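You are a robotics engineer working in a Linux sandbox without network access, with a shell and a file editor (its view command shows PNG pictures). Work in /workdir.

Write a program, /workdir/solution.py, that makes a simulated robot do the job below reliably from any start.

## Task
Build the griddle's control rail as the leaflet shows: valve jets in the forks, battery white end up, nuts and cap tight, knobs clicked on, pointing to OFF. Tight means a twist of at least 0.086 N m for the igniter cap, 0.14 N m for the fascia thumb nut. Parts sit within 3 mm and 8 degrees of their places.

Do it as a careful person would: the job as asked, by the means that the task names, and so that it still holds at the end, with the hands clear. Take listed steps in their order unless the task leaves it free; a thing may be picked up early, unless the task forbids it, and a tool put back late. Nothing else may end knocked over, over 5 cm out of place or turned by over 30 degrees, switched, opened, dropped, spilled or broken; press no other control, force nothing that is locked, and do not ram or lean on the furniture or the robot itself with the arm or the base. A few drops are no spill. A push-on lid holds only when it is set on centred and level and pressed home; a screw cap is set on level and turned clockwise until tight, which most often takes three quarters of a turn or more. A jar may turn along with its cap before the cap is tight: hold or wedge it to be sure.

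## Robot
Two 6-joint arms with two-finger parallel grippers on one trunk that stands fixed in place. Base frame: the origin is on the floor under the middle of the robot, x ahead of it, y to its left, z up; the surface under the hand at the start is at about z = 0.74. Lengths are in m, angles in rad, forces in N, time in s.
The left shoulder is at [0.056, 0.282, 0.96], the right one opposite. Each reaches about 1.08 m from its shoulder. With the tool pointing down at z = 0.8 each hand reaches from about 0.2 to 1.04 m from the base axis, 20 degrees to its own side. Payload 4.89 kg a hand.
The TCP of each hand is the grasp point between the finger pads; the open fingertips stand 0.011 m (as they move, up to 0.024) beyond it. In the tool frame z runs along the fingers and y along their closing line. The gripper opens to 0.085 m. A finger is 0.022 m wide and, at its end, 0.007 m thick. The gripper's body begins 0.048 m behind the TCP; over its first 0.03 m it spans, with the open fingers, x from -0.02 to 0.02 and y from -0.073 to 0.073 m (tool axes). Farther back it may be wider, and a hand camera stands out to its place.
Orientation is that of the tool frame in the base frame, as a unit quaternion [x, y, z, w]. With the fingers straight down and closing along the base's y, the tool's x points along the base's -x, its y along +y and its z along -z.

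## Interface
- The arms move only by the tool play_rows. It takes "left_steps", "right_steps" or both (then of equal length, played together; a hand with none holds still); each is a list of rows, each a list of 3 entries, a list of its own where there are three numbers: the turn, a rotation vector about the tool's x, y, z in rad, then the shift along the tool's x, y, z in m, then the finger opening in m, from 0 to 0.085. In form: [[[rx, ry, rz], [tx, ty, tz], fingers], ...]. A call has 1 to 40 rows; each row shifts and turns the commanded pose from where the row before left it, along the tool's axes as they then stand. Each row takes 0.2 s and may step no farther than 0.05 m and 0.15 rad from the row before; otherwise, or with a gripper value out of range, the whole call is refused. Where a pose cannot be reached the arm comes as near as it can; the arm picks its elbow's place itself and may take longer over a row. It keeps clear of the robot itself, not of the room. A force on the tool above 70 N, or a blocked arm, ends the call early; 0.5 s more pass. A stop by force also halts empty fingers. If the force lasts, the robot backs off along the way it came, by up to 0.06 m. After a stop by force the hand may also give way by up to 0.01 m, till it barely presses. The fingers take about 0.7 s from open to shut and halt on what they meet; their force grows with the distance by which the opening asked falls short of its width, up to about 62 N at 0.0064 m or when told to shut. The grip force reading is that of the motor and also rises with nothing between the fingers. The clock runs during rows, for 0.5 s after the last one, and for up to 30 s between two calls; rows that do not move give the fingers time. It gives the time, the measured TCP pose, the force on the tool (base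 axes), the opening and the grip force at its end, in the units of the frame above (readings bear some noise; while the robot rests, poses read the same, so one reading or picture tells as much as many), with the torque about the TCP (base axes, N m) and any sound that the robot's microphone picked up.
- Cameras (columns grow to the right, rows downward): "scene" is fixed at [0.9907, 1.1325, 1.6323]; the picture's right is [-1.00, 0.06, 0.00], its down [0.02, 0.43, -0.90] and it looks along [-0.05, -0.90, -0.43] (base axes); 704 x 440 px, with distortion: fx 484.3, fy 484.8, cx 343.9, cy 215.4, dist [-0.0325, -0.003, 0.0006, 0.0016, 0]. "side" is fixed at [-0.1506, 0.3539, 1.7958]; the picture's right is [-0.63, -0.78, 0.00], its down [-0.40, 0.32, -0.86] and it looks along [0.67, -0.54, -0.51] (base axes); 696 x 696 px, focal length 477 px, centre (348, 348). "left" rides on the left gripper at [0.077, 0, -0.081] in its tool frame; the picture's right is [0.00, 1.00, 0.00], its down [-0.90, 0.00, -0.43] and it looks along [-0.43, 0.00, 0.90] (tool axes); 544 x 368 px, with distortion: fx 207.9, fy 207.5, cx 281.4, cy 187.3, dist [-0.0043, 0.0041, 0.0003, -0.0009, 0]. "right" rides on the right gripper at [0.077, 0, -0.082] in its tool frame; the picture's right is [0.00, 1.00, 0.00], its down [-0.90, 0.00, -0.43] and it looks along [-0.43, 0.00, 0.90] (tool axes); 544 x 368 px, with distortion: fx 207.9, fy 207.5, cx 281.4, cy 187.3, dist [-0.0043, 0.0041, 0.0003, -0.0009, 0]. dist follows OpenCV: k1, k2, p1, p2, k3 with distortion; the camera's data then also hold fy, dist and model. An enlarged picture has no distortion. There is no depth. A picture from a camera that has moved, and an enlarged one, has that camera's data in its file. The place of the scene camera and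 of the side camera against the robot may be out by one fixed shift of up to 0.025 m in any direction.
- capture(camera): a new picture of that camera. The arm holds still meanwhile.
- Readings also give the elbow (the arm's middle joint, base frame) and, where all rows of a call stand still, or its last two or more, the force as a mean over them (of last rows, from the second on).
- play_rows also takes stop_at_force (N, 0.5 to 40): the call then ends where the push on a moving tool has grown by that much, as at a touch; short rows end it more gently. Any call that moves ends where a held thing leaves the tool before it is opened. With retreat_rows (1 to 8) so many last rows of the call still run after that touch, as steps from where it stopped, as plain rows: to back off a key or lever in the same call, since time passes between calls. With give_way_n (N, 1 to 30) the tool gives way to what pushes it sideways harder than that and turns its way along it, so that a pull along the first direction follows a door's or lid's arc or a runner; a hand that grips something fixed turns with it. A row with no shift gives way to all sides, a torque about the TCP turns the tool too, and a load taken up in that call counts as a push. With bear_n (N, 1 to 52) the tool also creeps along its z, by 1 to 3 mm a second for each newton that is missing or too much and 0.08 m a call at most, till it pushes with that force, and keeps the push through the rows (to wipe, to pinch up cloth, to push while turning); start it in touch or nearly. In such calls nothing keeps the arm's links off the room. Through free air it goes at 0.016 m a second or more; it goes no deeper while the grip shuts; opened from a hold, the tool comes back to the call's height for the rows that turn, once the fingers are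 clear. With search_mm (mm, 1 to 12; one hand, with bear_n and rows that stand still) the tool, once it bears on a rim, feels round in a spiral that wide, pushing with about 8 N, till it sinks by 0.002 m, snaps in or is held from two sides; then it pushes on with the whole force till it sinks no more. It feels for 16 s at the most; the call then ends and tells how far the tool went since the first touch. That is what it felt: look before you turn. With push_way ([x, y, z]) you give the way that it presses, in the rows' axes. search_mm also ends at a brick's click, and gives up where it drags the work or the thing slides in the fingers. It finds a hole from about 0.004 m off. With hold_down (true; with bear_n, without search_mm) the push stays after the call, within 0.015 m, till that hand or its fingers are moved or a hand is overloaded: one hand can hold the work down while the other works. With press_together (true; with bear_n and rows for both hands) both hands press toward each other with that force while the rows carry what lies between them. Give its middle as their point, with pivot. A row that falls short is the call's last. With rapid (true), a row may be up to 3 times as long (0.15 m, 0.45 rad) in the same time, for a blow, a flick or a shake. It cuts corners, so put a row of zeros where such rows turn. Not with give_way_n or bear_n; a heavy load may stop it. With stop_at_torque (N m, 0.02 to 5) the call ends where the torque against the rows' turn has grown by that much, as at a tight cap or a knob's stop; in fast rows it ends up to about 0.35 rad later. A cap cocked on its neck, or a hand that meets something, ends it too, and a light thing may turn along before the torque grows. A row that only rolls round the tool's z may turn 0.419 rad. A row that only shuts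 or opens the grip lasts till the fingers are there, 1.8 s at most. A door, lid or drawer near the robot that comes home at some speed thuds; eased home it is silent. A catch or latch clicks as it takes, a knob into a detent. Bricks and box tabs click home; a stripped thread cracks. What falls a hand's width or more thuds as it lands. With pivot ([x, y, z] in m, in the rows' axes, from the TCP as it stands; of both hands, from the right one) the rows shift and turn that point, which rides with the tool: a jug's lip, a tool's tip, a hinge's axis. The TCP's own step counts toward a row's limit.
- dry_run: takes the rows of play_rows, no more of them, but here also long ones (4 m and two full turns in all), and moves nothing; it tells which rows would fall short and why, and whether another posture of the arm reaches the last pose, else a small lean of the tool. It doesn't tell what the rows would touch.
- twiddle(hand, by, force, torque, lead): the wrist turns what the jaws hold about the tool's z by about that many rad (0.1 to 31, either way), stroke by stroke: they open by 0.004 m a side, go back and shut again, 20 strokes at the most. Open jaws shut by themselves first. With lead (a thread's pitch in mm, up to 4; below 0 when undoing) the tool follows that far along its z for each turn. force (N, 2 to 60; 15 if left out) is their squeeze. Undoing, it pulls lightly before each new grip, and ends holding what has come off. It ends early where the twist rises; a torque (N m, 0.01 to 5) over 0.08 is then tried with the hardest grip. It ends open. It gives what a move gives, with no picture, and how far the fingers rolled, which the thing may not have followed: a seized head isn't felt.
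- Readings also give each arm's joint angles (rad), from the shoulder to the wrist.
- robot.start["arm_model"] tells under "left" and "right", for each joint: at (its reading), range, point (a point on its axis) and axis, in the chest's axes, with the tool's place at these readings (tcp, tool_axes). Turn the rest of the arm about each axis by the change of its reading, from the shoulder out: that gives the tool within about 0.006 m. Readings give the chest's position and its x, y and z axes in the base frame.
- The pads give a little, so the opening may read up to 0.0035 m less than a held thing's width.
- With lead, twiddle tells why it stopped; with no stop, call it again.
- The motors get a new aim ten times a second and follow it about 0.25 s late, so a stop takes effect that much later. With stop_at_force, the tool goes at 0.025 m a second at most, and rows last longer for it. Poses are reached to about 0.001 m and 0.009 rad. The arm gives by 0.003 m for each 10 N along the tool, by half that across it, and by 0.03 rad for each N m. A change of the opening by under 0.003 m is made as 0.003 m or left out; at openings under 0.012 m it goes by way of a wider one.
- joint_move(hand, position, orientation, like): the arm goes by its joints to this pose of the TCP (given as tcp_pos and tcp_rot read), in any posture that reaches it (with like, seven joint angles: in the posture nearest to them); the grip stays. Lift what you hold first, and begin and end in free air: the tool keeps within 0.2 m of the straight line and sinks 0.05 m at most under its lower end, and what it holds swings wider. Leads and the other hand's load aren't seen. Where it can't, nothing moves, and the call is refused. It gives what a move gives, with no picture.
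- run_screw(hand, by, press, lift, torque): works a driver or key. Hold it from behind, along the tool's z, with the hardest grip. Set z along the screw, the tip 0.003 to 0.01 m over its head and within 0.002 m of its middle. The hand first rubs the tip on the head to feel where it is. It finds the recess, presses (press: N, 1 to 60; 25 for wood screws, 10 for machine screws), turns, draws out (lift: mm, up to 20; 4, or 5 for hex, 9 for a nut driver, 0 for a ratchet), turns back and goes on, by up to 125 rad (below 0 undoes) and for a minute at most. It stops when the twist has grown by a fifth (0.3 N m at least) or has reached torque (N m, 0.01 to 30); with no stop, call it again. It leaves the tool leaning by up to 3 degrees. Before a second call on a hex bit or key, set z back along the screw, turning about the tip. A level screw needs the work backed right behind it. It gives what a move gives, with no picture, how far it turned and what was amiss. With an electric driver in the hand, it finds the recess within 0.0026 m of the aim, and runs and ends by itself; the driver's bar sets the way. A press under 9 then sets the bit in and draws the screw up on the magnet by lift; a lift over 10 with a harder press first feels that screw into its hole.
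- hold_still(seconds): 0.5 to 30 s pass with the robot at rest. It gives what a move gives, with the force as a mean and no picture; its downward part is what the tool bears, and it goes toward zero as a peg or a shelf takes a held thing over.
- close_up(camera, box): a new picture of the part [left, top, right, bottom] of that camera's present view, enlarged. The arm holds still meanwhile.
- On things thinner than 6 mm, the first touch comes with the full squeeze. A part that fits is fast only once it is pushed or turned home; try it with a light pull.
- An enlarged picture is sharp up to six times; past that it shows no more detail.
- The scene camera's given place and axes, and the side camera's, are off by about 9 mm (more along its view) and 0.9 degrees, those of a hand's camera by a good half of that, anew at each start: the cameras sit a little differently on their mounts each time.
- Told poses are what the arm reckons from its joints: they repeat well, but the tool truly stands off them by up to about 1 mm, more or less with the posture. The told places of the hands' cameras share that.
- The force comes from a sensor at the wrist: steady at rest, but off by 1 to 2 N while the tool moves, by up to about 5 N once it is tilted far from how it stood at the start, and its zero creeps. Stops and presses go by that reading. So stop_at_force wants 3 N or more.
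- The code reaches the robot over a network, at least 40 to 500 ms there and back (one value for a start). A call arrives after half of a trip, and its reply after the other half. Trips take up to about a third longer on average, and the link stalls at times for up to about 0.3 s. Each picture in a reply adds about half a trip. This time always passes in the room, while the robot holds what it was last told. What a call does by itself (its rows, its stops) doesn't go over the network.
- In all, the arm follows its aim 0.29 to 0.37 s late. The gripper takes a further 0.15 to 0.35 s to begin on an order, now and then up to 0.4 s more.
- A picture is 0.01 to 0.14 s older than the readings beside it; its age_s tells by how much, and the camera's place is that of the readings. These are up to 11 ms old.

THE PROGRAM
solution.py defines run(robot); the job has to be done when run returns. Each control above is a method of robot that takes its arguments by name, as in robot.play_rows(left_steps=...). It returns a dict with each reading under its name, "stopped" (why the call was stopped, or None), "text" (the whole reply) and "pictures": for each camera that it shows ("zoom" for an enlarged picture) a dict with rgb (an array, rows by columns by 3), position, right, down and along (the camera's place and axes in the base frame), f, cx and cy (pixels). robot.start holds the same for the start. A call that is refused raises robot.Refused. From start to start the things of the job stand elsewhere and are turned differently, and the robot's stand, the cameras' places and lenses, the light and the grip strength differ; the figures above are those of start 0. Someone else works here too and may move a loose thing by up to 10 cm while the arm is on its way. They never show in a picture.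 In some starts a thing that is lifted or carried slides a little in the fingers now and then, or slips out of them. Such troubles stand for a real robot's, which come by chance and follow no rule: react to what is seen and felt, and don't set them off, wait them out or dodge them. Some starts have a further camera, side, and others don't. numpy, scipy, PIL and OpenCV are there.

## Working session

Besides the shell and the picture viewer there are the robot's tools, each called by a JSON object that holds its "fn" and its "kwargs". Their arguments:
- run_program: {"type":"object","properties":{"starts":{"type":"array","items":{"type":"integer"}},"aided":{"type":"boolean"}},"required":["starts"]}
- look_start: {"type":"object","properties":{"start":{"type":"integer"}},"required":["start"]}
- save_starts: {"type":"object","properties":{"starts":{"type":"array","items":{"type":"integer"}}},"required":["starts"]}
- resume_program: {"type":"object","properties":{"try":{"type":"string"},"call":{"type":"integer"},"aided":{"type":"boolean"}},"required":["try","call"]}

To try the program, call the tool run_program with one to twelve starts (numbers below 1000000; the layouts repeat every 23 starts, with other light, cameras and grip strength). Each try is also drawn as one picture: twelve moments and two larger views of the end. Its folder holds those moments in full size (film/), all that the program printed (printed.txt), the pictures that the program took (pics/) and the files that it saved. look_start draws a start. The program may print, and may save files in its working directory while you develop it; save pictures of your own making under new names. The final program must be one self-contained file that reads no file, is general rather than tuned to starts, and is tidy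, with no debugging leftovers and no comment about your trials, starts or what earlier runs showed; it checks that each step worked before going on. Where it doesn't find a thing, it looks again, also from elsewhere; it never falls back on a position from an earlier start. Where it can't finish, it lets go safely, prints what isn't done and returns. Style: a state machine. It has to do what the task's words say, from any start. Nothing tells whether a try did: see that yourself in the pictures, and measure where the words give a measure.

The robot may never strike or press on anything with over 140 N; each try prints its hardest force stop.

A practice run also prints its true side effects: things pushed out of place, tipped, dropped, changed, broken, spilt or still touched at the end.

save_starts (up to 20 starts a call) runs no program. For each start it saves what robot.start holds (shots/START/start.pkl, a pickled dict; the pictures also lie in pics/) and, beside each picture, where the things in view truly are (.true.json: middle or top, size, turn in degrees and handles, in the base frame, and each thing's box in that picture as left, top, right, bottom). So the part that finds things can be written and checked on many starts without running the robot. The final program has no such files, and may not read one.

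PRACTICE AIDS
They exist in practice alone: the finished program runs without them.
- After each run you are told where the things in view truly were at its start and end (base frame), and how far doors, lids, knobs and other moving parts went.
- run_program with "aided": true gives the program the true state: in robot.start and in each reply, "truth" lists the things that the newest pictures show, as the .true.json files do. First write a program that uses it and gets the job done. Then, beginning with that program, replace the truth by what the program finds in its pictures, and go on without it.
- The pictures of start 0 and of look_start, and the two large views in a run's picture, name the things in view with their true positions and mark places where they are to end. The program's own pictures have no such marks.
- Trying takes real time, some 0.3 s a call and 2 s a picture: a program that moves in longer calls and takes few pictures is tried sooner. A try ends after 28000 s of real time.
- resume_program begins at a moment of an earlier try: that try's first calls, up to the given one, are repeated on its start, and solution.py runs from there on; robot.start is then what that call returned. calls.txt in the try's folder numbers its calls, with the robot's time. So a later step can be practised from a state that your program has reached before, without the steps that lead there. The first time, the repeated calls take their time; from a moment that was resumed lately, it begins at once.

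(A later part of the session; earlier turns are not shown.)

```bash
cd /workdir; python3 - <<'E'
import re,glob,numpy as np,collections
H=collections.defaultdict(list)
for f in sorted(glob.glob('runs/02[4-8]_start*/log.txt')+glob.glob('runs/033*/log.txt')):
    kind=None
    for l in open(f):
        m=re.search(r'\] MOVE (\w+)',l)
        if m: kind=m.group(1)
        m=re.search(r'\] height \(([-\d.]+)',l)
        if m: H[kind].append((float(m.group(1)),f.split('/')[1][:3]+f.split('start')[1].split('/')[0].rjust(4)))
for k,(a,b) in dict(valve=(1.8,10),knob=(2.9,20),nut=(7.6,16),cap=(4.5,20)).items(): print(k,[x for x in sorted(H[k]) if a<x[0]<b])
E
grep -h "\] after" runs/033_start101/log.txt | head -5; grep -n "\] truth" runs/033_start101/log.txt | sed -n 5,7p | cut -c1-600; grep -n "SETBACK" runs/033_start1{06,08,10,13}/log.txt | cut -c1-160
```

```text
valve [(1.83, '028  52'), (1.93, '033 110'), (1.94, '024  31'), (1.96, '033 104'), (2.0, '028  65'), (2.14, '033 101'), (2.22, '033 104'), (2.33, '033 101'), (2.45, '033 101'), (2.55, '033 101'), (2.62, '033 101'), (2.68, '033 104'), (2.76, '033 101'), (2.9, '033 104'), (4.77, '033 100'), (4.82, '033 100'), (8.57, '033 106'), (9.0, '028  48'), (9.11, '024  46'), (9.15, '026  36'), (9.2, '027  57'), (9.23, '033 103'), (9.24, '024  37'), (9.27, '028  65'), (9.28, '028  88'), (9.29, '033 100'), (9.32, '027  49'), (9.32, '033 113'), (9.33, '024  36'), (9.34, '033 100'), (9.35, '027  74'), (9.36, '026  36'), (9.44, '028  69'), (9.55, '033 105'), (9.59, '028  54'), (9.6, '026  32'), (9.6, '027  60'), (9.69, '028  54'), (9.7, '024  37'), (9.75, '033 100'), (9.79, '027  35'), (9.82, '033 105'), (9.91, '028  73'), (9.92, '027  35'), (9.98, '033 105')]
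knob [(2.97, '033 106'), (3.07, '033 101'), (3.11, '033 104'), (3.2, '024  46'), (17.48, '033 100'), (17.48, '033 111'), (17.65, '028  65'), (17.87, '028  69'), (17.87, '033 114'), (17.96, '028  65'), (17.99, '033 111'), (18.01, '028  88'), (18.16, '026  32'), (18.24, '026  30'), (18.28, '026  37'), (18.28, '033 100'), (18.32, '024  51'), (18.34, '028  88'), (18.35, '033 113'), (18.4, '033 100'), (18.43, '026  32'), (18.44, '028  43'), (18.47, '028  73'), (18.55, '033  99'), (18.6, '027  57'), (18.6, '028  33'), (18.62, '026  42'), (18.8, '027  49'), (18.82, '033 108'), (18.84, '024  42'), (18.84, '026  42'), (18.84, '033 111'), (18.88, '027  74'), (18.91, '026  41'), (18.93, '027  40'), (18.93, '033 101'), (18.96, '027  35'), (18.98, '028  73'), (19.0, '027  49'), (19.01, '028  65'), (19.01, '028  88'), (19.01, '033  99'), (19.06, '024  51'), (19.09, '026  42'), (19.13, '024  46'), (19.15, '027  45'), (19.16, '028  52'), (19.2, '026  37'), (19.21, '033 110'), (19.26, '033 108'), (19.31, '028  52'), (19.34, '033 113'), (19.4, '028  43'), (19.44, '026  36'), (19.46, '026  32'), (19.49, '026  37'), (19.53, '028  48'), (19.57, '024  31'), (19.6, '028  52'), (19.7, '027  60'), (19.72, '024  46'), (19.75, '033 101'), (19.77, '027  45'), (19.78, '033 106'), (19.88, '027  60'), (19.98, '033 106')]
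nut [(7.62, '024  46'), (7.67, '033 106'), (8.25, '024  51'), (8.36, '027  74'), (8.5, '027  60'), (8.58, '026  37'), (8.77, '033 114'), (8.79, '027  45'), (13.25, '024  31'), (13.38, '028  52'), (14.86, '028  54'), (15.19, '026  37'), (15.27, '028  54'), (15.46, '028  54'), (15.66, '033 106'), (15.85, '028  54'), (15.86, '028  54'), (15.88, '028  54')]
cap [(4.68, '028  43'), (4.7, '028  47'), (4.76, '024  51'), (9.41, '033 113')]
[114] after 0.85 [-0.1   0.03  1.2  -0.1  -0.45  0.73]
[151] after 0.79 [ 0.09 -0.13 -0.22 -0.42  0.44  0.12]
[222] after 0.34 [ 0.21  0.03  0.55 -0.66  0.41 -0.88]
[260] after 0.8 [ 0.06 -0.12  0.06  0.03 -0.31  0.38]
[294] after 0.79 [ 0.14 -0.11 -0.06  0.01 -0.12  0.2 ]
420:[241] truth [('gas valve', [0.859, 0.03, 0.823], -90.0, 0, [0.792, 0.854]), ('gas valve', [0.754, 0.024, 0.783], -90.0, 0, [0.752, 0.813]), ('gas valve', [0.718, 0.269, 0.783], 102.0, 0, [0.752, 0.813]), ('gas valve', [0.723, 0.1, 0.783], -132.0, 0, [0.752, 0.813]), ('igniter barrel', [0.843, -0.115, 0.818], -90.0, 0, [0.792, 0.845]), ('igniter battery', [0.671, -0.12, 0.765], 103.0, 0, [0.74, 0.791]), ('control fascia', [0.975, -0.115, 0.757], -90.0, 0, [0.752, 0.763]), ('burner knob', [0.775, -0.548, 0.759], 160.0, 28, [0.736, 0.782]), ('burner knob', [0.677, -0.372, 0.758], -133.0, 21, 
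455:[260] truth [('gas valve', [0.859, 0.03, 0.823], -90.0, 0, [0.792, 0.854]), ('gas valve', [0.754, 0.024, 0.783], -90.0, 0, [0.752, 0.813]), ('gas valve', [0.718, 0.269, 0.783], 102.0, 0, [0.752, 0.813]), ('gas valve', [0.855, -0.26, 0.823], -91.0, 0, [0.792, 0.854]), ('gas rail', [0.843, -0.102, 0.798], -91.0, 0, [0.752, 0.844])]
516:[294] truth [('gas valve', [0.859, 0.03, 0.823], -90.0, 0, [0.792, 0.854]), ('gas valve', [0.856, -0.195, 0.823], -91.0, 0, [0.792, 0.854]), ('gas valve', [0.754, 0.108, 0.783], -120.0, 0, [0.752, 0.813]), ('gas valve', [0.855, -0.26, 0.823], -91.0, 0, [0.792, 0.854]), ('gas rail', [0.843, -0.102, 0.798], -91.0, 0, [0.752, 0.844])]
runs/033_start106/log.txt:456:[265] SETBACK the fingers met something on the way to the nut
runs/033_start108/log.txt:391:[235] SETBACK the fascia is not where it was
runs/033_start110/log.txt:428:[259] SETBACK the fascia is not where it was
runs/033_start113/log.txt:30:[26] SETBACK the rail was not seen clearly
```

```bash
cd /workdir/dev; wc -l src/*; cat src/80_assemble.py
```

```text
    98 src/00_head.py
   104 src/10_kin.py
    37 src/15_materials.py
   183 src/20_shapes.py
   152 src/25_parts.py
   101 src/30_camera.py
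   143 src/40_fit.py
   142 src/45_rail.py
    91 src/48_bench.py
   328 src/50_search.py
   176 src/55_grips.py
   158 src/60_arm.py
   169 src/65_crew.py
   201 src/70_plan.py
   144 src/75_handle.py
   144 src/77_haul.py
   224 src/80_assemble.py
   203 src/90_job.py
  2798 total

# --------------------------------------------------------------------------
# Putting parts in their places
# --------------------------------------------------------------------------

SEATED, SLIDING_FORCE = 2 * MM, 10
# How high over its seat a part may come to rest before it is screwed or pressed home.
RESTS = {"nut": 10 * MM, "cap": 8 * MM, "knob": 4 * MM}
# A thread's pitch and its length, and the twist that counts as tight.
THREADS = {"nut": (1 * MM, 6 * MM, 0.14), "cap": (2 * MM, 4 * MM, 0.086)}


def check_assembly(crew):
    """Looks at both ends of the rail and at its middle, to know how it stands before the fascia goes on."""
    bench, views = crew.bench, []
    for y in (0.12, -0.12):
        point = carry(bench.rail, (0, y, 0.06))
        views += crew.close_views(point, 0.085, count=1)
    track_assembly(bench, views, bench.rail[:3, 3], slack(1e-4, 0.02, 0.005, 0.001), (5, 3, 2, 1.3, 0.8, 0.6))


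def present(crew, move):
    """Holds the part beside and above its seat, measures both in one picture, and returns the seat."""
    arm, bench, kind, seat = move.arm, crew.bench, move.part.kind, move.target
    tool = seat @ inverse(arm.held.frame)
    aside = -0.09 * seat[:3, 0] if kind.name == "fascia" else -0.03 * tool[:3, 0]
    hover = shifted(tool, (kind.entry + HOVER) * Z + aside)
    hover[:3, 3] = arm.kinematics.drawn_in(hover[:3, 3], hover[:3, 2])[0]
    crew.travel(arm, hover)
    view = arm.look(kind.shape.surround(arm.tool @ arm.held.frame, 0.012), ball(seat[:3, 3] + 0.01 * Z, 0.04))
    measure_hold(arm, view)
    held, before = (kind.shape, view.tool @ arm.held.frame), bench.rail
    snap("present", view, bench.assembly() + [held])  #dev
    seat = track_assembly(bench, [view], seat[:3, 3], slack(1e-4, 0.0005, 0.003, 0.001), (4, 3, 2, 1.3, 0.8, 0.6),
                          [held]) @ seat
    move.target = bench.rail @ inverse(before) @ move.target
    if kind.name != "fascia":
        shape, frame = counterpart(bench, seat)
        others = [held] + [body for body in bench.assembly() if body[1] is not frame]
        lifted = [(shape, shifted(frame, (seat - move.target)[:3, 3]))]
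        motion = displacement(lifted, pose(None, seat[:3, 3]), [view], slack(1e-4, 1e-4, 0.001, 1e-5), (1.3, 0.8, 0.6), others)
        trace("counterpart", tw(seat, motion @ seat))  #dev
        seat = motion @ seat
    snap("present", view, bench.assembly() + [held])  #dev
    return seat


def counterpart(bench, seat):
    """The body that a part meets at its seat: a valve or the barrel, or else the rail."""
    below = [part for part in bench.fitted if part.kind.name in ("valve", "barrel")
             and np.linalg.norm((part.frame - seat)[:2, 3]) < 0.01]
    return below[0].body if below else (RAIL, bench.rail)


def height_over(arm, seat):
    return float(((arm.tool @ arm.held.frame)[:3, 3] - seat[:3, 3]) @ Z)


def lower(arm, seat, depth, force=4):
    """Brings the held part over its seat and down until it touches, or to that height above the seat."""
    tool = aligned(arm, seat)
    arm.go(shifted(tool, max(arm.aim[2, 3] - tool[2, 3], 0) * Z))
    arm.go(shifted(tool, (arm.held.kind.entry + 0.006) * Z))
    arm.follow([shifted(tool, (arm.held.kind.entry + 0.005) * Z)])
    return arm.touch(shifted(tool, depth * Z), force, step=0.002)


def is_down(arm, seat, height):
    """Whether the held part is as low as that over its seat. One that seems too high may only have slid in the fingers."""
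    if height_over(arm, seat) > height:
        check_hold(arm)
    trace("height", hh(arm, seat))  #dev
    return height_over(arm, seat) < height


def press(arm, force):
    """Goes on down until the held part bears with that force."""
    for _ in range(3):
        arm.bear(force, rows=6)
        if arm.force[2] > 0.6 * force:
            return


def ease(arm):
    arm.bear(2, rows=6)


def sink(arm, seat, height):
    """Lets the held part slide down to that height over its seat, feeling for the way in where it has to."""
    lower(arm, seat, -3 * MM)
    trace("touch", hh(arm, seat))  #dev
    press(arm, SLIDING_FORCE)
    if is_down(arm, seat, height):
        return True
    arm.bear(SLIDING_FORCE, search_mm=4)
    press(arm, SLIDING_FORCE)
    return is_down(arm, seat, height)


def drop_in(arm, seat):
    """Feeds the battery into the barrel as far as the fingers allow."""
    drop = arm.held.kind.drop
    if lower(arm, seat, drop) and not is_down(arm, seat, drop + 8 * MM):
        arm.bear(5, search_mm=3)
        ease(arm)
    return is_down(arm, seat, drop + 8 * MM)


def insert(arm, seat):
    """Lets the held part down into its place, as far as it goes without being turned or pressed. True if it got there."""
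    if arm.held.kind.drop:
        return drop_in(arm, seat)
    down = sink(arm, seat, RESTS.get(arm.held.kind.name, SEATED))
    ease(arm)
    return down or "snap" in arm.heard


def recentre(arm, tool):
    """Takes the open fingers back to the thread's axis."""
    arm.follow(arm.sweep(arm.aim, tool))


def regrip(arm, seat, height):
    """Lets go of a nut or the cap at that height over its seat and sets the fingers evenly round it, however it has slid."""
    kind, tool = arm.held.kind, aligned(arm, seat)
    aside = np.clip(tool[:3, 3] - seat[:3, 3], -MM, MM) * [1, 1, 0]
    tool = pose(swing(tool[:3, 2], -Z) @ tool[:3, :3], seat[:3, 3] + aside + fitting_grips(kind)[0].tool[2, 3] * Z)
    arm.set_fingers(opening_for(arm.width, MARGINS[0]))
    recentre(arm, shifted(tool, height * Z))
    arm.held = Part(kind, inverse(tool) @ seat)


def tighten(arm, upright, wanted):
    """Turns on with the hardest grip until the wrist feels the wanted twist. Returns the most that it felt."""
    opening, twists = arm.opening, []
    for _ in range(3):
        arm.set_fingers(0)
        unloaded = arm.moment[2]
        for _ in range(5):
            arm.play([arm.aim @ pose(turn(Z, angle)) for angle in (0.06, 0.12, 0.18)], loaded=True)
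            twists.append(arm.moment[2] - unloaded)
            if len(twists) > 1 and min(twists[-2:]) > wanted:
                break
        arm.set_fingers(opening)
        recentre(arm, upright)
        trace("twists", np.round(twists, 2))  #dev
        if min(twists[-2:]) > wanted:
            break
    return sorted(twists)[-2]


def screw_home(arm, seat):
    """Turns a nut or the cap that rests on its thread until it is tight. One that binds early is undone again."""
    pitch, length, tight = THREADS[arm.held.kind.name]
    height = min(height_over(arm, seat), length)
    regrip(arm, seat, max(height, 1.5 * MM))
    lowest = aligned(arm, seat)
    for _ in range(4):
        stopped = arm.twiddle(by=2 * np.pi * np.clip(height / pitch + 1, 1.5, 3), force=15, torque=tight, lead=pitch / MM)
        height -= pitch * abs(arm.reply["fingers rolled"]) / (2 * np.pi)
        upright = shifted(lowest, max(height, 1.5 * MM) * Z)
        recentre(arm, upright)
        trace("twiddled", hh(arm, seat), height)  #dev
        if stopped and height < 1.2 * MM:
            break
    if height < 1.2 * MM and tighten(arm, upright, tight + 0.05) > tight:
        return True
    unscrew(arm, pitch)
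    return False


def unscrew(arm, pitch):
    """Undoes a nut or the cap until it is off its thread and in the fingers."""
    replies = (arm.twiddle(by=-31, force=30, lead=-pitch / MM) for _ in range(5))
    if "come off" not in next(filter(None, replies), ""):
        raise Setback(f"the {arm.held.kind.name} does not come off its thread")
    arm.set_fingers(0)


def click_home(arm, seat):
    """Presses a knob onto its stem until it snaps on. Where nothing is heard, a light pull tells whether it did."""
    for force in (22, 34, 44, 52):
        if "snap" not in arm.heard:
            arm.bear(force, rows=6)
    trace("pressed", hh(arm, seat), arm.heard)  #dev
    ease(arm)
    return "snap" in arm.heard or arm.touch(shifted(arm.aim, 8 * MM * Z), 4, step=0.001)


FASTENINGS = {"nut": screw_home, "cap": screw_home, "knob": click_home}


def as_seen(part, views, bench, heights=(0,)):
    """A part where the views show it best: in its place, or at about one of some heights over it."""
    shape, seat = part.body
    others = bench.bodies(without=[part])
    frames = [respun(shape, fit(shape, shifted(seat, height * Z), views, slack(0.02, 0.05, 0.002, 0.002), others=others),
                     views, others) for height in heights]
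    best = max((Part(part.kind, frame, edge_support(shape, frame, views, others)) for frame in frames),
               key=lambda seen: seen.score)
    trace("after", round(best.score, 2), tw(seat, best.frame))  #dev
    snap("after", views[0], [best.body] + others)  #dev
    return best


def is_seated(part, seat):
    return (part.score > FAIR_SCORE and gap(part.frame, seat) < 2.5 * MM
            and np.linalg.norm(turn_between(seat, part.frame) * [1, 1, part.kind.period > 0]) < 0.075)


def take_hold(crew, move, part):
    """Shuts the fingers on a part that is on the rail."""
    move.arm.opening = opening_for(move.grip.width, MARGINS[1])
    crew.travel(move.arm, backed(part.frame @ move.grip.tool, STANDOFF))
    close_on(move.arm, part, move.grip, MARGINS[1])


def turn_to_off(crew, move, knob):
    """Turns a knob that has snapped on askew until it points the right way."""
    arm = move.arm
    take_hold(crew, move, knob)
    turned = arm.aim @ pose(turn(Z, -turn_between(knob.frame, move.target)[2]))
    arm.play(arm.line(arm.aim, turned) + [turned], loaded=True, stop_at_torque=0.2)
    let_go(arm, MARGINS[1])
```

```bash
cd /workdir/dev; cat src/90_job.py
```

```text
# --------------------------------------------------------------------------
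# The job
# --------------------------------------------------------------------------

MOST_SETBACKS, MOST_ATTEMPTS, MOST_MOVES = 8, 3, 8
Stage = enum.IntEnum("Stage", "LOOSE LINED_UP INSERTED FASTENED")


class Job:
    """The state machine. Each state is a method that returns the next one; a setback leads to recover."""

    def __init__(self, robot):
        self.robot, self.crew = robot, Crew(robot)
        self.move = self.seat = self.seen = None
        self.stage = Stage.LOOSE  # how far the part of that move has come
        self.unchecked = None  # that part, while it is taken to be in its place but has not been seen there
        self.setbacks = self.attempts = self.moves = 0  # since a part was last fitted

    def run(self):
        state = self.look_round
        while state is not None:
            trace("STATE", state.__name__)  #dev
            try:
                state = state()
            except Exception as setback:  # a refused call or a picture that fits nothing counts as one too
                print(f"{state.__name__}: {setback}")
                trace("SETBACK", setback if isinstance(setback, Setback) else "UNEXPECTED " + __import__("traceback").format_exc())  #dev
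                self.setbacks += 1
                state = self.recover if self.setbacks <= MOST_SETBACKS else self.give_up

    def undone(self):
        bench = self.crew.bench
        return [kind for kind in KINDS.values() if bench is None or bench.open_seats(kind)]

    def look_round(self):
        crew, views = self.crew, self.crew.survey()
        if crew.bench is None:
            crew.find_bench(views)
        else:
            find_assembly(crew.bench, views)
        crew.take_stock(views, thorough=self.setbacks > 1)
        for p in crew.bench.loose: trace("HAVE", describe(p))  #dev
        truth_of(self.robot, "")  #dev
        return self.examine if self.unchecked else self.choose

    def choose(self):
        if not self.undone():
            return self.finish
        self.moves, self.attempts = self.moves + 1, 0
        if self.moves > MOST_MOVES + self.setbacks:
            self.moves = 0
            raise Setback("moving parts about leads nowhere")
        self.move = plan_step(self.crew, self.undone()[0])
        trace("MOVE", describe(self.move.part), isinstance(self.move, Move) and (self.move.arm.hand, self.move.final, self.move.margin), self.move.target[:3, 3])  #dev
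        return self.haul if isinstance(self.move, Haul) else self.pick

    def haul(self):
        carry_out(self.crew, self.move)
        return self.choose

    def pick(self):
        move = self.move
        if move.part.kind.name == "fascia":
            before = self.crew.bench.rail
            check_assembly(self.crew)
            move.target = self.crew.bench.rail @ inverse(before) @ move.target
        pick_up(self.crew, move)
        return self.line_up if move.final else self.set_down

    def set_down(self):
        put_down(self.crew, self.move.arm, self.move.target)
        return self.choose

    def line_up(self):
        self.seat, self.stage = present(self.crew, self.move), Stage.LINED_UP
        return self.insert

    def insert(self):
        return self.fasten if insert(self.move.arm, self.seat) else self.draw_back

    def fasten(self):
        self.stage, fastening = Stage.INSERTED, FASTENINGS.get(self.move.part.kind.name)
        return self.draw_back if fastening and not fastening(self.move.arm, self.seat) else self.release

    def draw_back(self):
        """Lifts the part off its place for another attempt, unless the rail would come along."""
        arm, kind = self.move.arm, self.move.part.kind
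        self.stage, self.attempts = Stage.LINED_UP, self.attempts + 1
        if arm.touch(shifted(arm.aim, (kind.entry + HOVER - height_over(arm, self.seat)) * Z), 8):
            self.stage = Stage.INSERTED
            raise Setback(f"the {kind.name} is stuck at its place")
        if self.attempts >= MOST_ATTEMPTS:
            raise Setback(f"the {kind.name} does not go into its place")
        return self.line_up

    def release(self):
        self.stage = Stage.FASTENED
        let_go(self.move.arm, MARGINS[1])
        self.take_as_placed()
        return self.verify

    def verify(self):
        """Looks at the part from where the hand stands."""
        part = self.unchecked
        view = self.move.arm.look(part.kind.shape.surround(part.frame, 0.02))
        truth_of(self.robot, self.move.part.kind.name, "rail")  #dev
        return self.tick_off if is_seated(as_seen(part, [view], self.crew.bench), part.frame) else self.examine

    def examine(self):
        """In doubt, looks at the part's place from two sides, and at the rail too."""
        bench, part, kind = self.crew.bench, self.unchecked, self.unchecked.kind
        views = list(self.crew.close_views(part.centre, 0.08, arm=self.move.arm))
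        track_assembly(bench, views, part.centre, slack(1e-4, 0.02, 0.005, 0.001), (6, 4, 3, 2, 1.3, 0.8, 0.6))
        self.seen, self.move.target = as_seen(part, views, bench, np.arange(0, kind.entry, 3 * MM)), part.frame
        fast = self.stage is Stage.FASTENED or kind.name not in FASTENINGS
        if fast and is_seated(self.seen, part.frame):
            return self.tick_off
        self.attempts += 1
        if self.seen.score < FAIR_SCORE or self.attempts > MOST_ATTEMPTS:
            self.take_as_loose()
            raise Setback(f"the {kind.name} is not seen in its place")
        spun = part.frame @ pose(turn(Z, turn_between(part.frame, self.seen.frame)[2]))
        return self.turn_knob if fast and kind.name == "knob" and is_seated(self.seen, spun) else self.take_again

    def turn_knob(self):
        turn_to_off(self.crew, self.move, self.seen)
        return self.verify

    def take_again(self):
        """Takes hold of a part that rests at its place, to fasten it or to put it in anew."""
        move, offset = self.move, (self.seen.frame - self.move.target)[:3, 3]
        take_hold(self.crew, move, self.seen)
        self.take_as_loose()
        move.arm.held = Part(move.part.kind, inverse(move.grip.tool))
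        self.seat = shifted(move.target, offset * [1, 1, 0])
        return self.fasten if offset[2] < RESTS.get(move.part.kind.name, -np.inf) else self.draw_back

    def tick_off(self):
        trace("DONE", self.move.part.kind.name)  #dev
        save_state(self.crew, f"state{len(self.crew.bench.fitted)}.pk")  #dev
        self.unchecked, self.stage = None, Stage.LOOSE
        self.setbacks = self.moves = 0
        return self.choose

    def recover(self):
        """Frees the hands and looks round anew. A part that had come as far as its place may have stayed there."""
        self.free_hands()
        if self.unchecked:
            self.attempts += 1
            if self.attempts > MOST_ATTEMPTS:
                self.take_as_loose()
        elif self.stage is not Stage.LOOSE:
            self.attempts = 0
            self.take_as_placed()
        return self.look_round

    def take_as_placed(self):
        self.unchecked = Part(self.move.part.kind, self.move.target)
        self.crew.bench.fitted.append(self.unchecked)

    def take_as_loose(self):
        self.crew.bench.fitted.remove(self.unchecked)
        self.unchecked, self.stage = None, Stage.LOOSE

    def free_hands(self):
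        """Lifts the hands. A part that is in its place is left there, any other is put back where it was taken."""
        reply = self.robot.hold_still(seconds=0.5)
        for arm in self.crew.arms:
            arm.resync(reply)
            if self.stage >= Stage.INSERTED and arm is self.move.arm and (arm.held or not arm.opening):
                let_go(arm, MARGINS[1])
            if arm.held:
                held, arm.held = arm.held, None
                arm.set_fingers(0)
                arm.held = held if arm.width > EMPTY_WIDTH else None
            if arm.held:
                home = self.move.part.frame @ self.move.grip.tool
                if np.linalg.norm((arm.tool - home)[:2, 3]) > 0.015:
                    lift(arm)
                    self.crew.travel(arm, shifted(home, 0.05 * Z))
                leave(arm)
            lift(arm)

    def finish(self):
        for arm in self.crew.arms:
            self.crew.park(arm)
        print("The control rail is built.")

    def give_up(self):
        arms = self.crew.arms
        for step in (self.free_hands, *(functools.partial(action, arm) for action in (leave, self.crew.park) for arm in arms)):
            try:
                step()
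            except Exception as setback:
                print(f"give_up: {setback}")
        print("Not done: " + ", ".join(kind.name for kind in self.undone()))


def run(robot):
    robot = Logged(robot)  #dev
    Job(robot).run()
```

```bash
cd /workdir/dev; cat src/00_head.py src/60_arm.py src/65_crew.py
```

```text
"""Builds the griddle's control rail in the order of its leaflet.

Lengths are in metres, except in the shape tables, which are in millimetres.
A pose is a 4 x 4 matrix in the robot's base frame.
"""
import enum
import functools
import itertools
from dataclasses import dataclass, field

import cv2
import numpy as np
from scipy import ndimage
from scipy.spatial import ConvexHull, cKDTree
from scipy.spatial.transform import Rotation

HANDS = ("left", "right")
MM = 0.001
X, Y, Z = np.eye(3)


class Setback(Exception):
    """A step did not work; the state machine looks again and retries it."""


# --------------------------------------------------------------------------
# Rigid geometry
# --------------------------------------------------------------------------

def unit(vector):
    return vector / max(np.linalg.norm(vector), 1e-12)


def turn(axis, angle=1.0):
    return cv2.Rodrigues(np.asarray(axis, float) * angle)[0]


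def pose(rotation=None, position=(0, 0, 0)):
    result = np.eye(4)
    if rotation is not None:
        result[:3, :3] = rotation
    result[:3, 3] = position
    return result


def inverse(frame):
    return pose(frame[:3, :3].T, -frame[:3, :3].T @ frame[:3, 3])


def carry(frame, points):
    return np.asarray(points) @ frame[:3, :3].T + frame[:3, 3]


def shifted(frame, offset):
    return pose(frame[:3, :3], frame[:3, 3] + offset)


def turn_between(start, end):
    """The rotation vector, in the axes of start, that leads to end."""
    return Rotation.from_matrix(start[:3, :3].T @ end[:3, :3]).as_rotvec()


def angle_between(a, b):
    return float(np.arccos(np.clip(unit(a) @ unit(b), -1, 1)))


def angle_about(axis, a, b):
    a, b = a - axis * (a @ axis), b - axis * (b @ axis)
    return float(np.arctan2(axis @ np.cross(a, b), a @ b))


def swing(a, b):
    """The least rotation that takes the direction a to b."""
    axis = np.cross(a, b)
    if np.linalg.norm(axis) < 1e-9:
        axis = np.cross(a, X if abs(a[0]) < 0.9 else Y)
    return turn(unit(axis), angle_between(a, b))


def wrap(angle, period=2 * np.pi):
    return (angle + period / 2) % period - period / 2


def blend(start, end, share):
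    return pose(start[:3, :3] @ turn(turn_between(start, end), share),
                start[:3, 3] + share * (end[:3, 3] - start[:3, 3]))


def flattened(frame, level):
    return pose(turn(Z, angle_about(Z, X, frame[:3, 0])), (frame[0, 3], frame[1, 3], level))


def gap(a, b):
    return float(np.linalg.norm(a[:3, 3] - b[:3, 3]))


TOOL_DOWN = turn(Y, np.pi)


# --------------------------------------------------------------------------
# Arms
# --------------------------------------------------------------------------

EMPTY_WIDTH = 3 * MM


class Arm:
    """One arm with its gripper and camera. It keeps track of the pose last commanded."""

    ROW_SHIFT, ROW_TURN, ROW_ROLL, MOST_ROWS = 0.048, 0.145, 0.4, 40

    def __init__(self, robot, hand):
        self.robot, self.hand = robot, hand
        self.kinematics = Kinematics(robot.start, hand)
        self.reply = robot.start
        self.aim, self.doubt = self.tool, 1.0
        self.opening = min(self.reply[hand + "_opening"], WIDE_OPEN)
        self.camera = Camera(robot.start["pictures"][hand], self.tool)
        self.side = 1 if hand == "left" else -1
        self.held = None  # a part, with its pose in the tool's frame
        self.heard = ""  # the sounds since the fingers last took hold

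    @property
    def tool(self):
        return pose(Rotation.from_quat(self.reply[self.hand + "_tcp_rot"]).as_matrix(),
                    self.reply[self.hand + "_tcp_pos"])

    @property
    def width(self):
        return self.reply[self.hand + "_opening"]

    @property
    def force(self):
        return np.array(self.reply[self.hand + "_ft_force"])

    @property
    def moment(self):
        return np.array(self.reply[self.hand + "_moment"])

    def bodies(self, tool):
        held = [(self.held.kind.shape, tool @ self.held.frame)] if self.held else []
        return [(gripper_shape(self.width if self.held else self.opening), tool)] + held

    def rows(self, path):
        """The rows that lead through poses, which are then taken as commanded."""
        rows = []
        for target in path:
            shift = self.aim[:3, :3].T @ (target[:3, 3] - self.aim[:3, 3])
            rows.append([turn_between(self.aim, target).round(7).tolist(), shift.round(7).tolist(), float(self.opening)])
            self.aim = target
        return {self.hand + "_steps": rows}

    def resync(self, reply):
        """After a call that moved the commanded pose by itself, goes on from the measured one."""
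        self.reply = reply
        self.aim, self.doubt = self.tool, 25.0

    def take_note(self, reply):
        self.reply = reply
        self.heard += reply["text"].partition("heard:")[2].partition("\n")[0]
        if self.held and (self.width < EMPTY_WIDTH or "left the tool" in (reply["stopped"] or "")):
            raise Setback(f"the {self.held.kind.name} slipped from the fingers")

    def play(self, path, loaded=False, **options):
        """Runs through poses, one to a row. Returns why it was stopped, or None."""
        for first in range(0, len(path), self.MOST_ROWS):
            self.take_note(self.robot.play_rows(**self.rows(path[first:first + self.MOST_ROWS]), **options))
            if self.reply["stopped"] or "bear_n" in options:
                self.resync(self.reply)
                return self.reply["stopped"]
        if not loaded:
            gain = 1.0 if gap(self.aim, self.tool) > 3 * MM else self.doubt / (self.doubt + 1)
            self.aim = blend(self.aim, self.tool, gain)
            self.doubt = self.doubt * (1 - gain) + 0.02 if gain < 1 else 1.0
        return None

    def _rows_needed(self, start, end, step):
        spin = turn_between(start, end)
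        only_roll = gap(start, end) < 1e-9 and np.hypot(spin[0], spin[1]) < 1e-9
        return max(gap(start, end) / step, np.linalg.norm(spin) / (self.ROW_ROLL if only_roll else self.ROW_TURN))

    def line(self, start, end, step=ROW_SHIFT):
        count = max(1, int(np.ceil(self._rows_needed(start, end, step))))
        return [blend(start, end, (i + 1) / count) for i in range(count)]

    def _resample(self, corners):
        """Evenly spaced rows along a dense chain of poses."""
        costs = np.cumsum([0] + [max(gap(a, b) / self.ROW_SHIFT, np.linalg.norm(turn_between(a, b)) / self.ROW_TURN)
                                 for a, b in zip(corners, corners[1:])])
        marks = np.linspace(0, costs[-1], max(1, int(np.ceil(costs[-1]))) + 1)[1:]
        places = np.interp(marks, costs + 1e-9 * np.arange(len(costs)), np.arange(len(costs)))
        return [blend(corners[min(int(p), len(corners) - 2)], corners[min(int(p), len(corners) - 2) + 1],
                      p - min(int(p), len(corners) - 2)) for p in places[:-1]] + [corners[-1]]

    def sweep(self, start, end):
        """Rows from one pose to another that stay within reach and within the wrist's range."""
        kinematics = self.kinematics
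        rolls = kinematics.roll(start), kinematics.roll(end)
        lean = Rotation.from_matrix(swing(start[:3, 2], end[:3, 2])).as_rotvec()
        count = int(max(gap(start, end) / 0.03, abs(rolls[1] - rolls[0]) / 0.15, np.linalg.norm(lean) / 0.15)) + 1
        between = [kinematics.rolled(start[:3, 3] + s * (end[:3, 3] - start[:3, 3]), turn(lean, s) @ start[:3, 2],
                                     rolls[0] + s * (rolls[1] - rolls[0])) for s in np.arange(1, count) / count]
        return self._resample([start] + between + [end])

    def raised(self, tool, level):
        if tool[2, 3] >= level:
            return tool
        position, _ = self.kinematics.drawn_in(np.array([tool[0, 3], tool[1, 3], level]), tool[:3, 2])
        return pose(tool[:3, :3], position)

    def follow(self, path):
        """Runs through poses in free air."""
        target = path[-1]
        for _ in range(2):
            if self.play(path + [target]):
                raise Setback(f"the {self.hand} arm was stopped on its way: {self.reply['stopped']}")
            if gap(self.tool, target) < 3 * MM:
                return
            path = self.line(self.aim, target)
        raise Setback(f"the {self.hand} arm fell short of its aim")

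    def go(self, target, step=ROW_SHIFT):
        self.follow(self.line(self.aim, target, step))

    def go_over(self, target, level):
        """Up to a level, across, and down to the target."""
        corners = [self.aim, self.raised(self.aim, level), self.raised(target, level), target]
        self.follow([row for start, end in zip(corners, corners[1:]) if start is not end
                     for row in self.sweep(start, end)])

    def touch(self, target, force, step=0.003):
        """Moves straight toward the target until it feels the force. True if it did."""
        return self.play(self.line(self.aim, target, step), stop_at_force=force) is not None

    def bear(self, force, rows=3, **options):
        """Pushes straight down with a steady force."""
        return self.play([self.aim] * rows, bear_n=force, push_way=(-self.aim[2, :3]).round(5).tolist(), **options)

    def set_fingers(self, opening):
        self.opening = float(np.clip(opening, 0, WIDE_OPEN))
        self.play([self.aim], loaded=True)

    def twiddle(self, **options):
        """Turns what is between the fingers, stroke by stroke. Returns why it was stopped, or None."""
        self.take_note(self.robot.twiddle(hand=self.hand, **options))
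        self.resync(self.reply)
        self.opening = min(self.width, WIDE_OPEN)
        return self.reply["stopped"]

    def look(self, *clouds, box=None):
        """An enlarged picture that holds clouds of points, or of a box in the camera's view."""
        if box is None:
            box = self.camera.box_round(self.tool, np.vstack(clouds))
        picture = self.robot.close_up(camera=self.hand, box=box)["pictures"]["zoom"]
        return View(picture, self.camera, self.width)


# --------------------------------------------------------------------------
# Both arms together: moving about and looking round
# --------------------------------------------------------------------------

TABLE_LEVEL = 0.74
HIGH_LEVEL = TABLE_LEVEL + 0.24
SURVEY_BOX = (0.2, 0.0, 0.83, 0.63)
SURVEY_STATIONS = (0.44, 0.18, -0.12, -0.37, -0.62)
SURVEY_SHIFTS = ((0, 0), (0.03, 0.11), (-0.05, -0.09))
# Distance, heading, slant and lean of the views from which a camera is measured against the rail.
GAUGING_VIEWS = ((0.26, 0, 0.1, 0), (0.16, 0, 0.5, 0), (0.16, 1.5, 0.5, 0), (0.16, -1.5, 0.5, 0),
                 (0.16, -2.4, 0.5, 0), (0.17, -0.9, 0.9, 0.5), (0.17, 0, 1.0, 0.6))


class Crew:
    """The two arms. One works while the other waits out of its way."""

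    def __init__(self, robot):
        self.arms = [Arm(robot, hand) for hand in HANDS]
        self.bench = None
        self.surveys = 0

    def other(self, arm):
        return self.arms[arm is self.arms[0]]

    def nearer(self, point):
        return self.arms[int(point[1] < 0)]

    def park(self, arm):
        place = pose(TOOL_DOWN, (0.48, 0.6 * arm.side, 1.05))
        if gap(arm.tool, place) > 0.01:
            arm.go_over(place, HIGH_LEVEL)

    def travel(self, arm, target, alone=True):
        """Moves to the target at the lowest level at which the way is clear."""
        if alone:
            self.park(self.other(arm))
        room = Room(self.bench)
        for level in np.arange(min(arm.aim[2, 3], target[2, 3]), HIGH_LEVEL + 0.1, 0.02):
            start = arm.raised(arm.aim, level)
            rows = arm.sweep(start, arm.raised(target, level))
            if all(room.passes(arm, blend(a, b, share), 0.014 if a is not start and b is not rows[-1] else 0.006)
                   for share in (0.5, 0.25, 0.75) for a, b in zip([start] + rows, rows)):
                return arm.go_over(target, level)
        raise Setback("there is no clear way for the " + arm.hand + " hand")

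    def play_both(self, paths, **options):
        """Runs both hands through their poses together."""
        left, right = (arm.rows(path) for arm, path in zip(self.arms, paths))
        reply = self.arms[0].robot.play_rows(**left, **right, **options)
        for arm in self.arms:
            arm.resync(reply)
        if reply["stopped"]:
            raise Setback("the hands were stopped: " + reply["stopped"])

    def survey(self):
        """Pictures of the whole bench from above, each time from somewhat different places."""
        dx, dy = SURVEY_SHIFTS[self.surveys % len(SURVEY_SHIFTS)]
        self.surveys += 1
        views = []
        for y in SURVEY_STATIONS:
            arm = self.arms[int(y < 0)]
            tool = arm.camera.tool_for(np.array([0.8 + dx, y + dy, TABLE_LEVEL]), 0.39, -arm.side * np.pi / 2, 0)
            tool[:3, 3] = arm.kinematics.drawn_in(tool[:3, 3], tool[:3, 2])[0]
            arm.opening = WIDE_OPEN
            self.park(self.other(arm))
            arm.go_over(tool, HIGH_LEVEL)
            views.append(arm.look(box=np.round(np.tile(arm.camera.size, 2) * SURVEY_BOX).astype(int).tolist()))
        return views

    def gauge(self, arm, board, rail, survey):
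        """Measures a hand's camera against its end of the rail. Returns where that hand finds the board and that end."""
        end, views = (0, 0.16 * arm.side, 0), []
        point = carry(rail, end) + 0.048 * Z
        self.park(self.other(arm))
        for distance, heading, slant, lean in GAUGING_VIEWS:
            tool = arm.raised(arm.camera.tool_for(point, distance, heading * arm.side, slant, lean), rail[2, 3] + 0.13)
            tool[:3, 3] = arm.kinematics.drawn_in(tool[:3, 3], tool[:3, 2])[0]
            if arm.kinematics.reaches(tool):
                arm.go_over(tool, rail[2, 3] + 0.13)
                views.append(arm.look(ball(point, 0.054)))
        board, rail = measure_camera(board, rail, views + [view for view in survey if view.camera is arm.camera])
        supports = [edge_support(RAIL, rail, [view]) for view in views]
        trace("gauge", arm.hand, rail[:3, 3], board[:3, 3], np.round(supports, 2), arm.camera.correction[:3, 3])  #dev
        if np.mean(supports) < 0.55 or min(supports) < 0.42:
            raise Setback("the rail was not seen clearly")
        return board, carry(rail, end)

    def find_bench(self, views):
        """Finds the board and the rail in a survey, and measures both cameras."""
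        board = find_board(views, TABLE_LEVEL)
        for arm in self.arms:
            arm.camera.correction = np.eye(4)
            balance(arm.camera, views, board)
        board, rail = calibrate(board, board, views, (16, 12, 9, 6, 4, 3))
        trace("rough", edge_support(RAIL, rail, views))  #dev
        if edge_support(RAIL, rail, views) < 0.4:
            board, rail = calibrate(board, find_bar(views, board), views, (16, 12, 9, 6, 4, 3))
        (board, right), (other, left) = (self.gauge(arm, board, rail, views) for arm in reversed(self.arms))
        if abs(left[2] - right[2]) > 4 * MM:
            raise Setback("the hands do not agree on the rail's height")
        rail = pose(turn(Z, angle_about(Z, Y, left - right)), (left + right) / 2)
        self.bench = Bench(flattened(blend(board, other, 0.5), rail[2, 3]), rail, views)

    def viewpoints(self, arm, point):
        """Poses from which a hand's camera has a clear view of a point, the handiest first."""
        room = Room(self.bench)
        for lean, (heading, slant) in itertools.product((0, 0.3, 0.6), (
                (0, 0.35), (-1.3, 0.6), (1.3, 0.6), (0, 0), (-0.6, 0.6), (0.6, 0.6), (-2.3, 0.5), (2.3, 0.5))):
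            tool = arm.camera.tool_for(point, 0.21, heading * arm.side, slant + 0.7 * lean, lean)
            tool = shifted(tool, max(0.0, self.bench.level + 0.115 - tool[2, 3]) * Z)
            if room.passes(arm, tool, 0.016) and room.shows(arm, tool, point):
                yield tool

    def close_views(self, point, radius, count=2, arm=None):
        """Close views of a place from directions well apart, as they are taken."""
        arm, sights = arm or self.nearer(point), []
        arm.opening = WIDE_OPEN
        for tool in self.viewpoints(arm, point):
            sight = point - carry(tool, arm.camera.mount[:3, 3])
            if all(angle_between(sight, other) > 0.45 for other in sights):
                sights.append(sight)
                self.travel(arm, tool)
                yield arm.look(ball(point, radius))
                if len(sights) == count:
                    return

    def inspect(self, seed, arm=None):
        """Looks closely at a seed, and adds the parts that clearly are there. Returns a doubtful one, or None."""
        bench = self.bench
        charts = [Chart(view, bench, bench.bodies()) for view in self.close_views(seed.point, 0.058, arm=arm)]
        seeds = [seed] if charts else []
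        while seeds:
            part = identify(list(filter(bench.missing, seeds[0].kinds)), seeds[0].point, charts, bench, bench.bodies())
            trace("inspect", seeds[0].point, [k.name for k in seeds[0].kinds], describe(part))  #dev
            if part is None or part.score < GOOD_SCORE:
                return part
            bench.loose.append(part)
            for chart in charts:
                chart.explain(bench.bodies())
            seeds = [other for other in charts[0].seeds()
                     if other.promise > 0.5 and np.linalg.norm(other.point - seed.point) < 0.035]
        return None

    def take_stock(self, views, thorough):
        """Drops the parts that are no longer where they were, and looks for all that are missing."""
        bench = self.bench
        charts = [Chart(view, bench, bench.bodies(without=bench.loose)) for view in views]
        bench.loose = [part for part in bench.loose if still_there(part, charts, bench)]
        if bench.missing(KINDS["fascia"]):
            bench.loose += filter(None, [find_fascia(views, bench, (0.006,) + (0.05, 0.09) * thorough, bench.bodies())])
        tried, doubtful, last = [], [], self.arms[1].tool[:3, 3]
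        while True:
            for chart in charts:
                chart.explain(bench.bodies())
            seeds = [seed for chart in charts for seed in chart.seeds()
                     if seed.promise > (0.1 if thorough else 0.22) and any(map(bench.missing, seed.kinds))
                     and all(np.linalg.norm(seed.point - point) > 0.012 for point in tried)]
            if not seeds:
                break
            seed = max(seeds, key=lambda seed: (
                (seed.promise + (seed.promise > 0.45)) * (1 if bench.missing(seed.kinds[0]) else 0.3)
                + 0.3 * (self.nearer(seed.point) is self.nearer(last)) - np.linalg.norm(seed.point - last) / 2))
            last = seed.point
            tried.append(last)
            doubtful += filter(None, [self.inspect(seed)])
        if thorough:
            bench.admit(doubtful)
```

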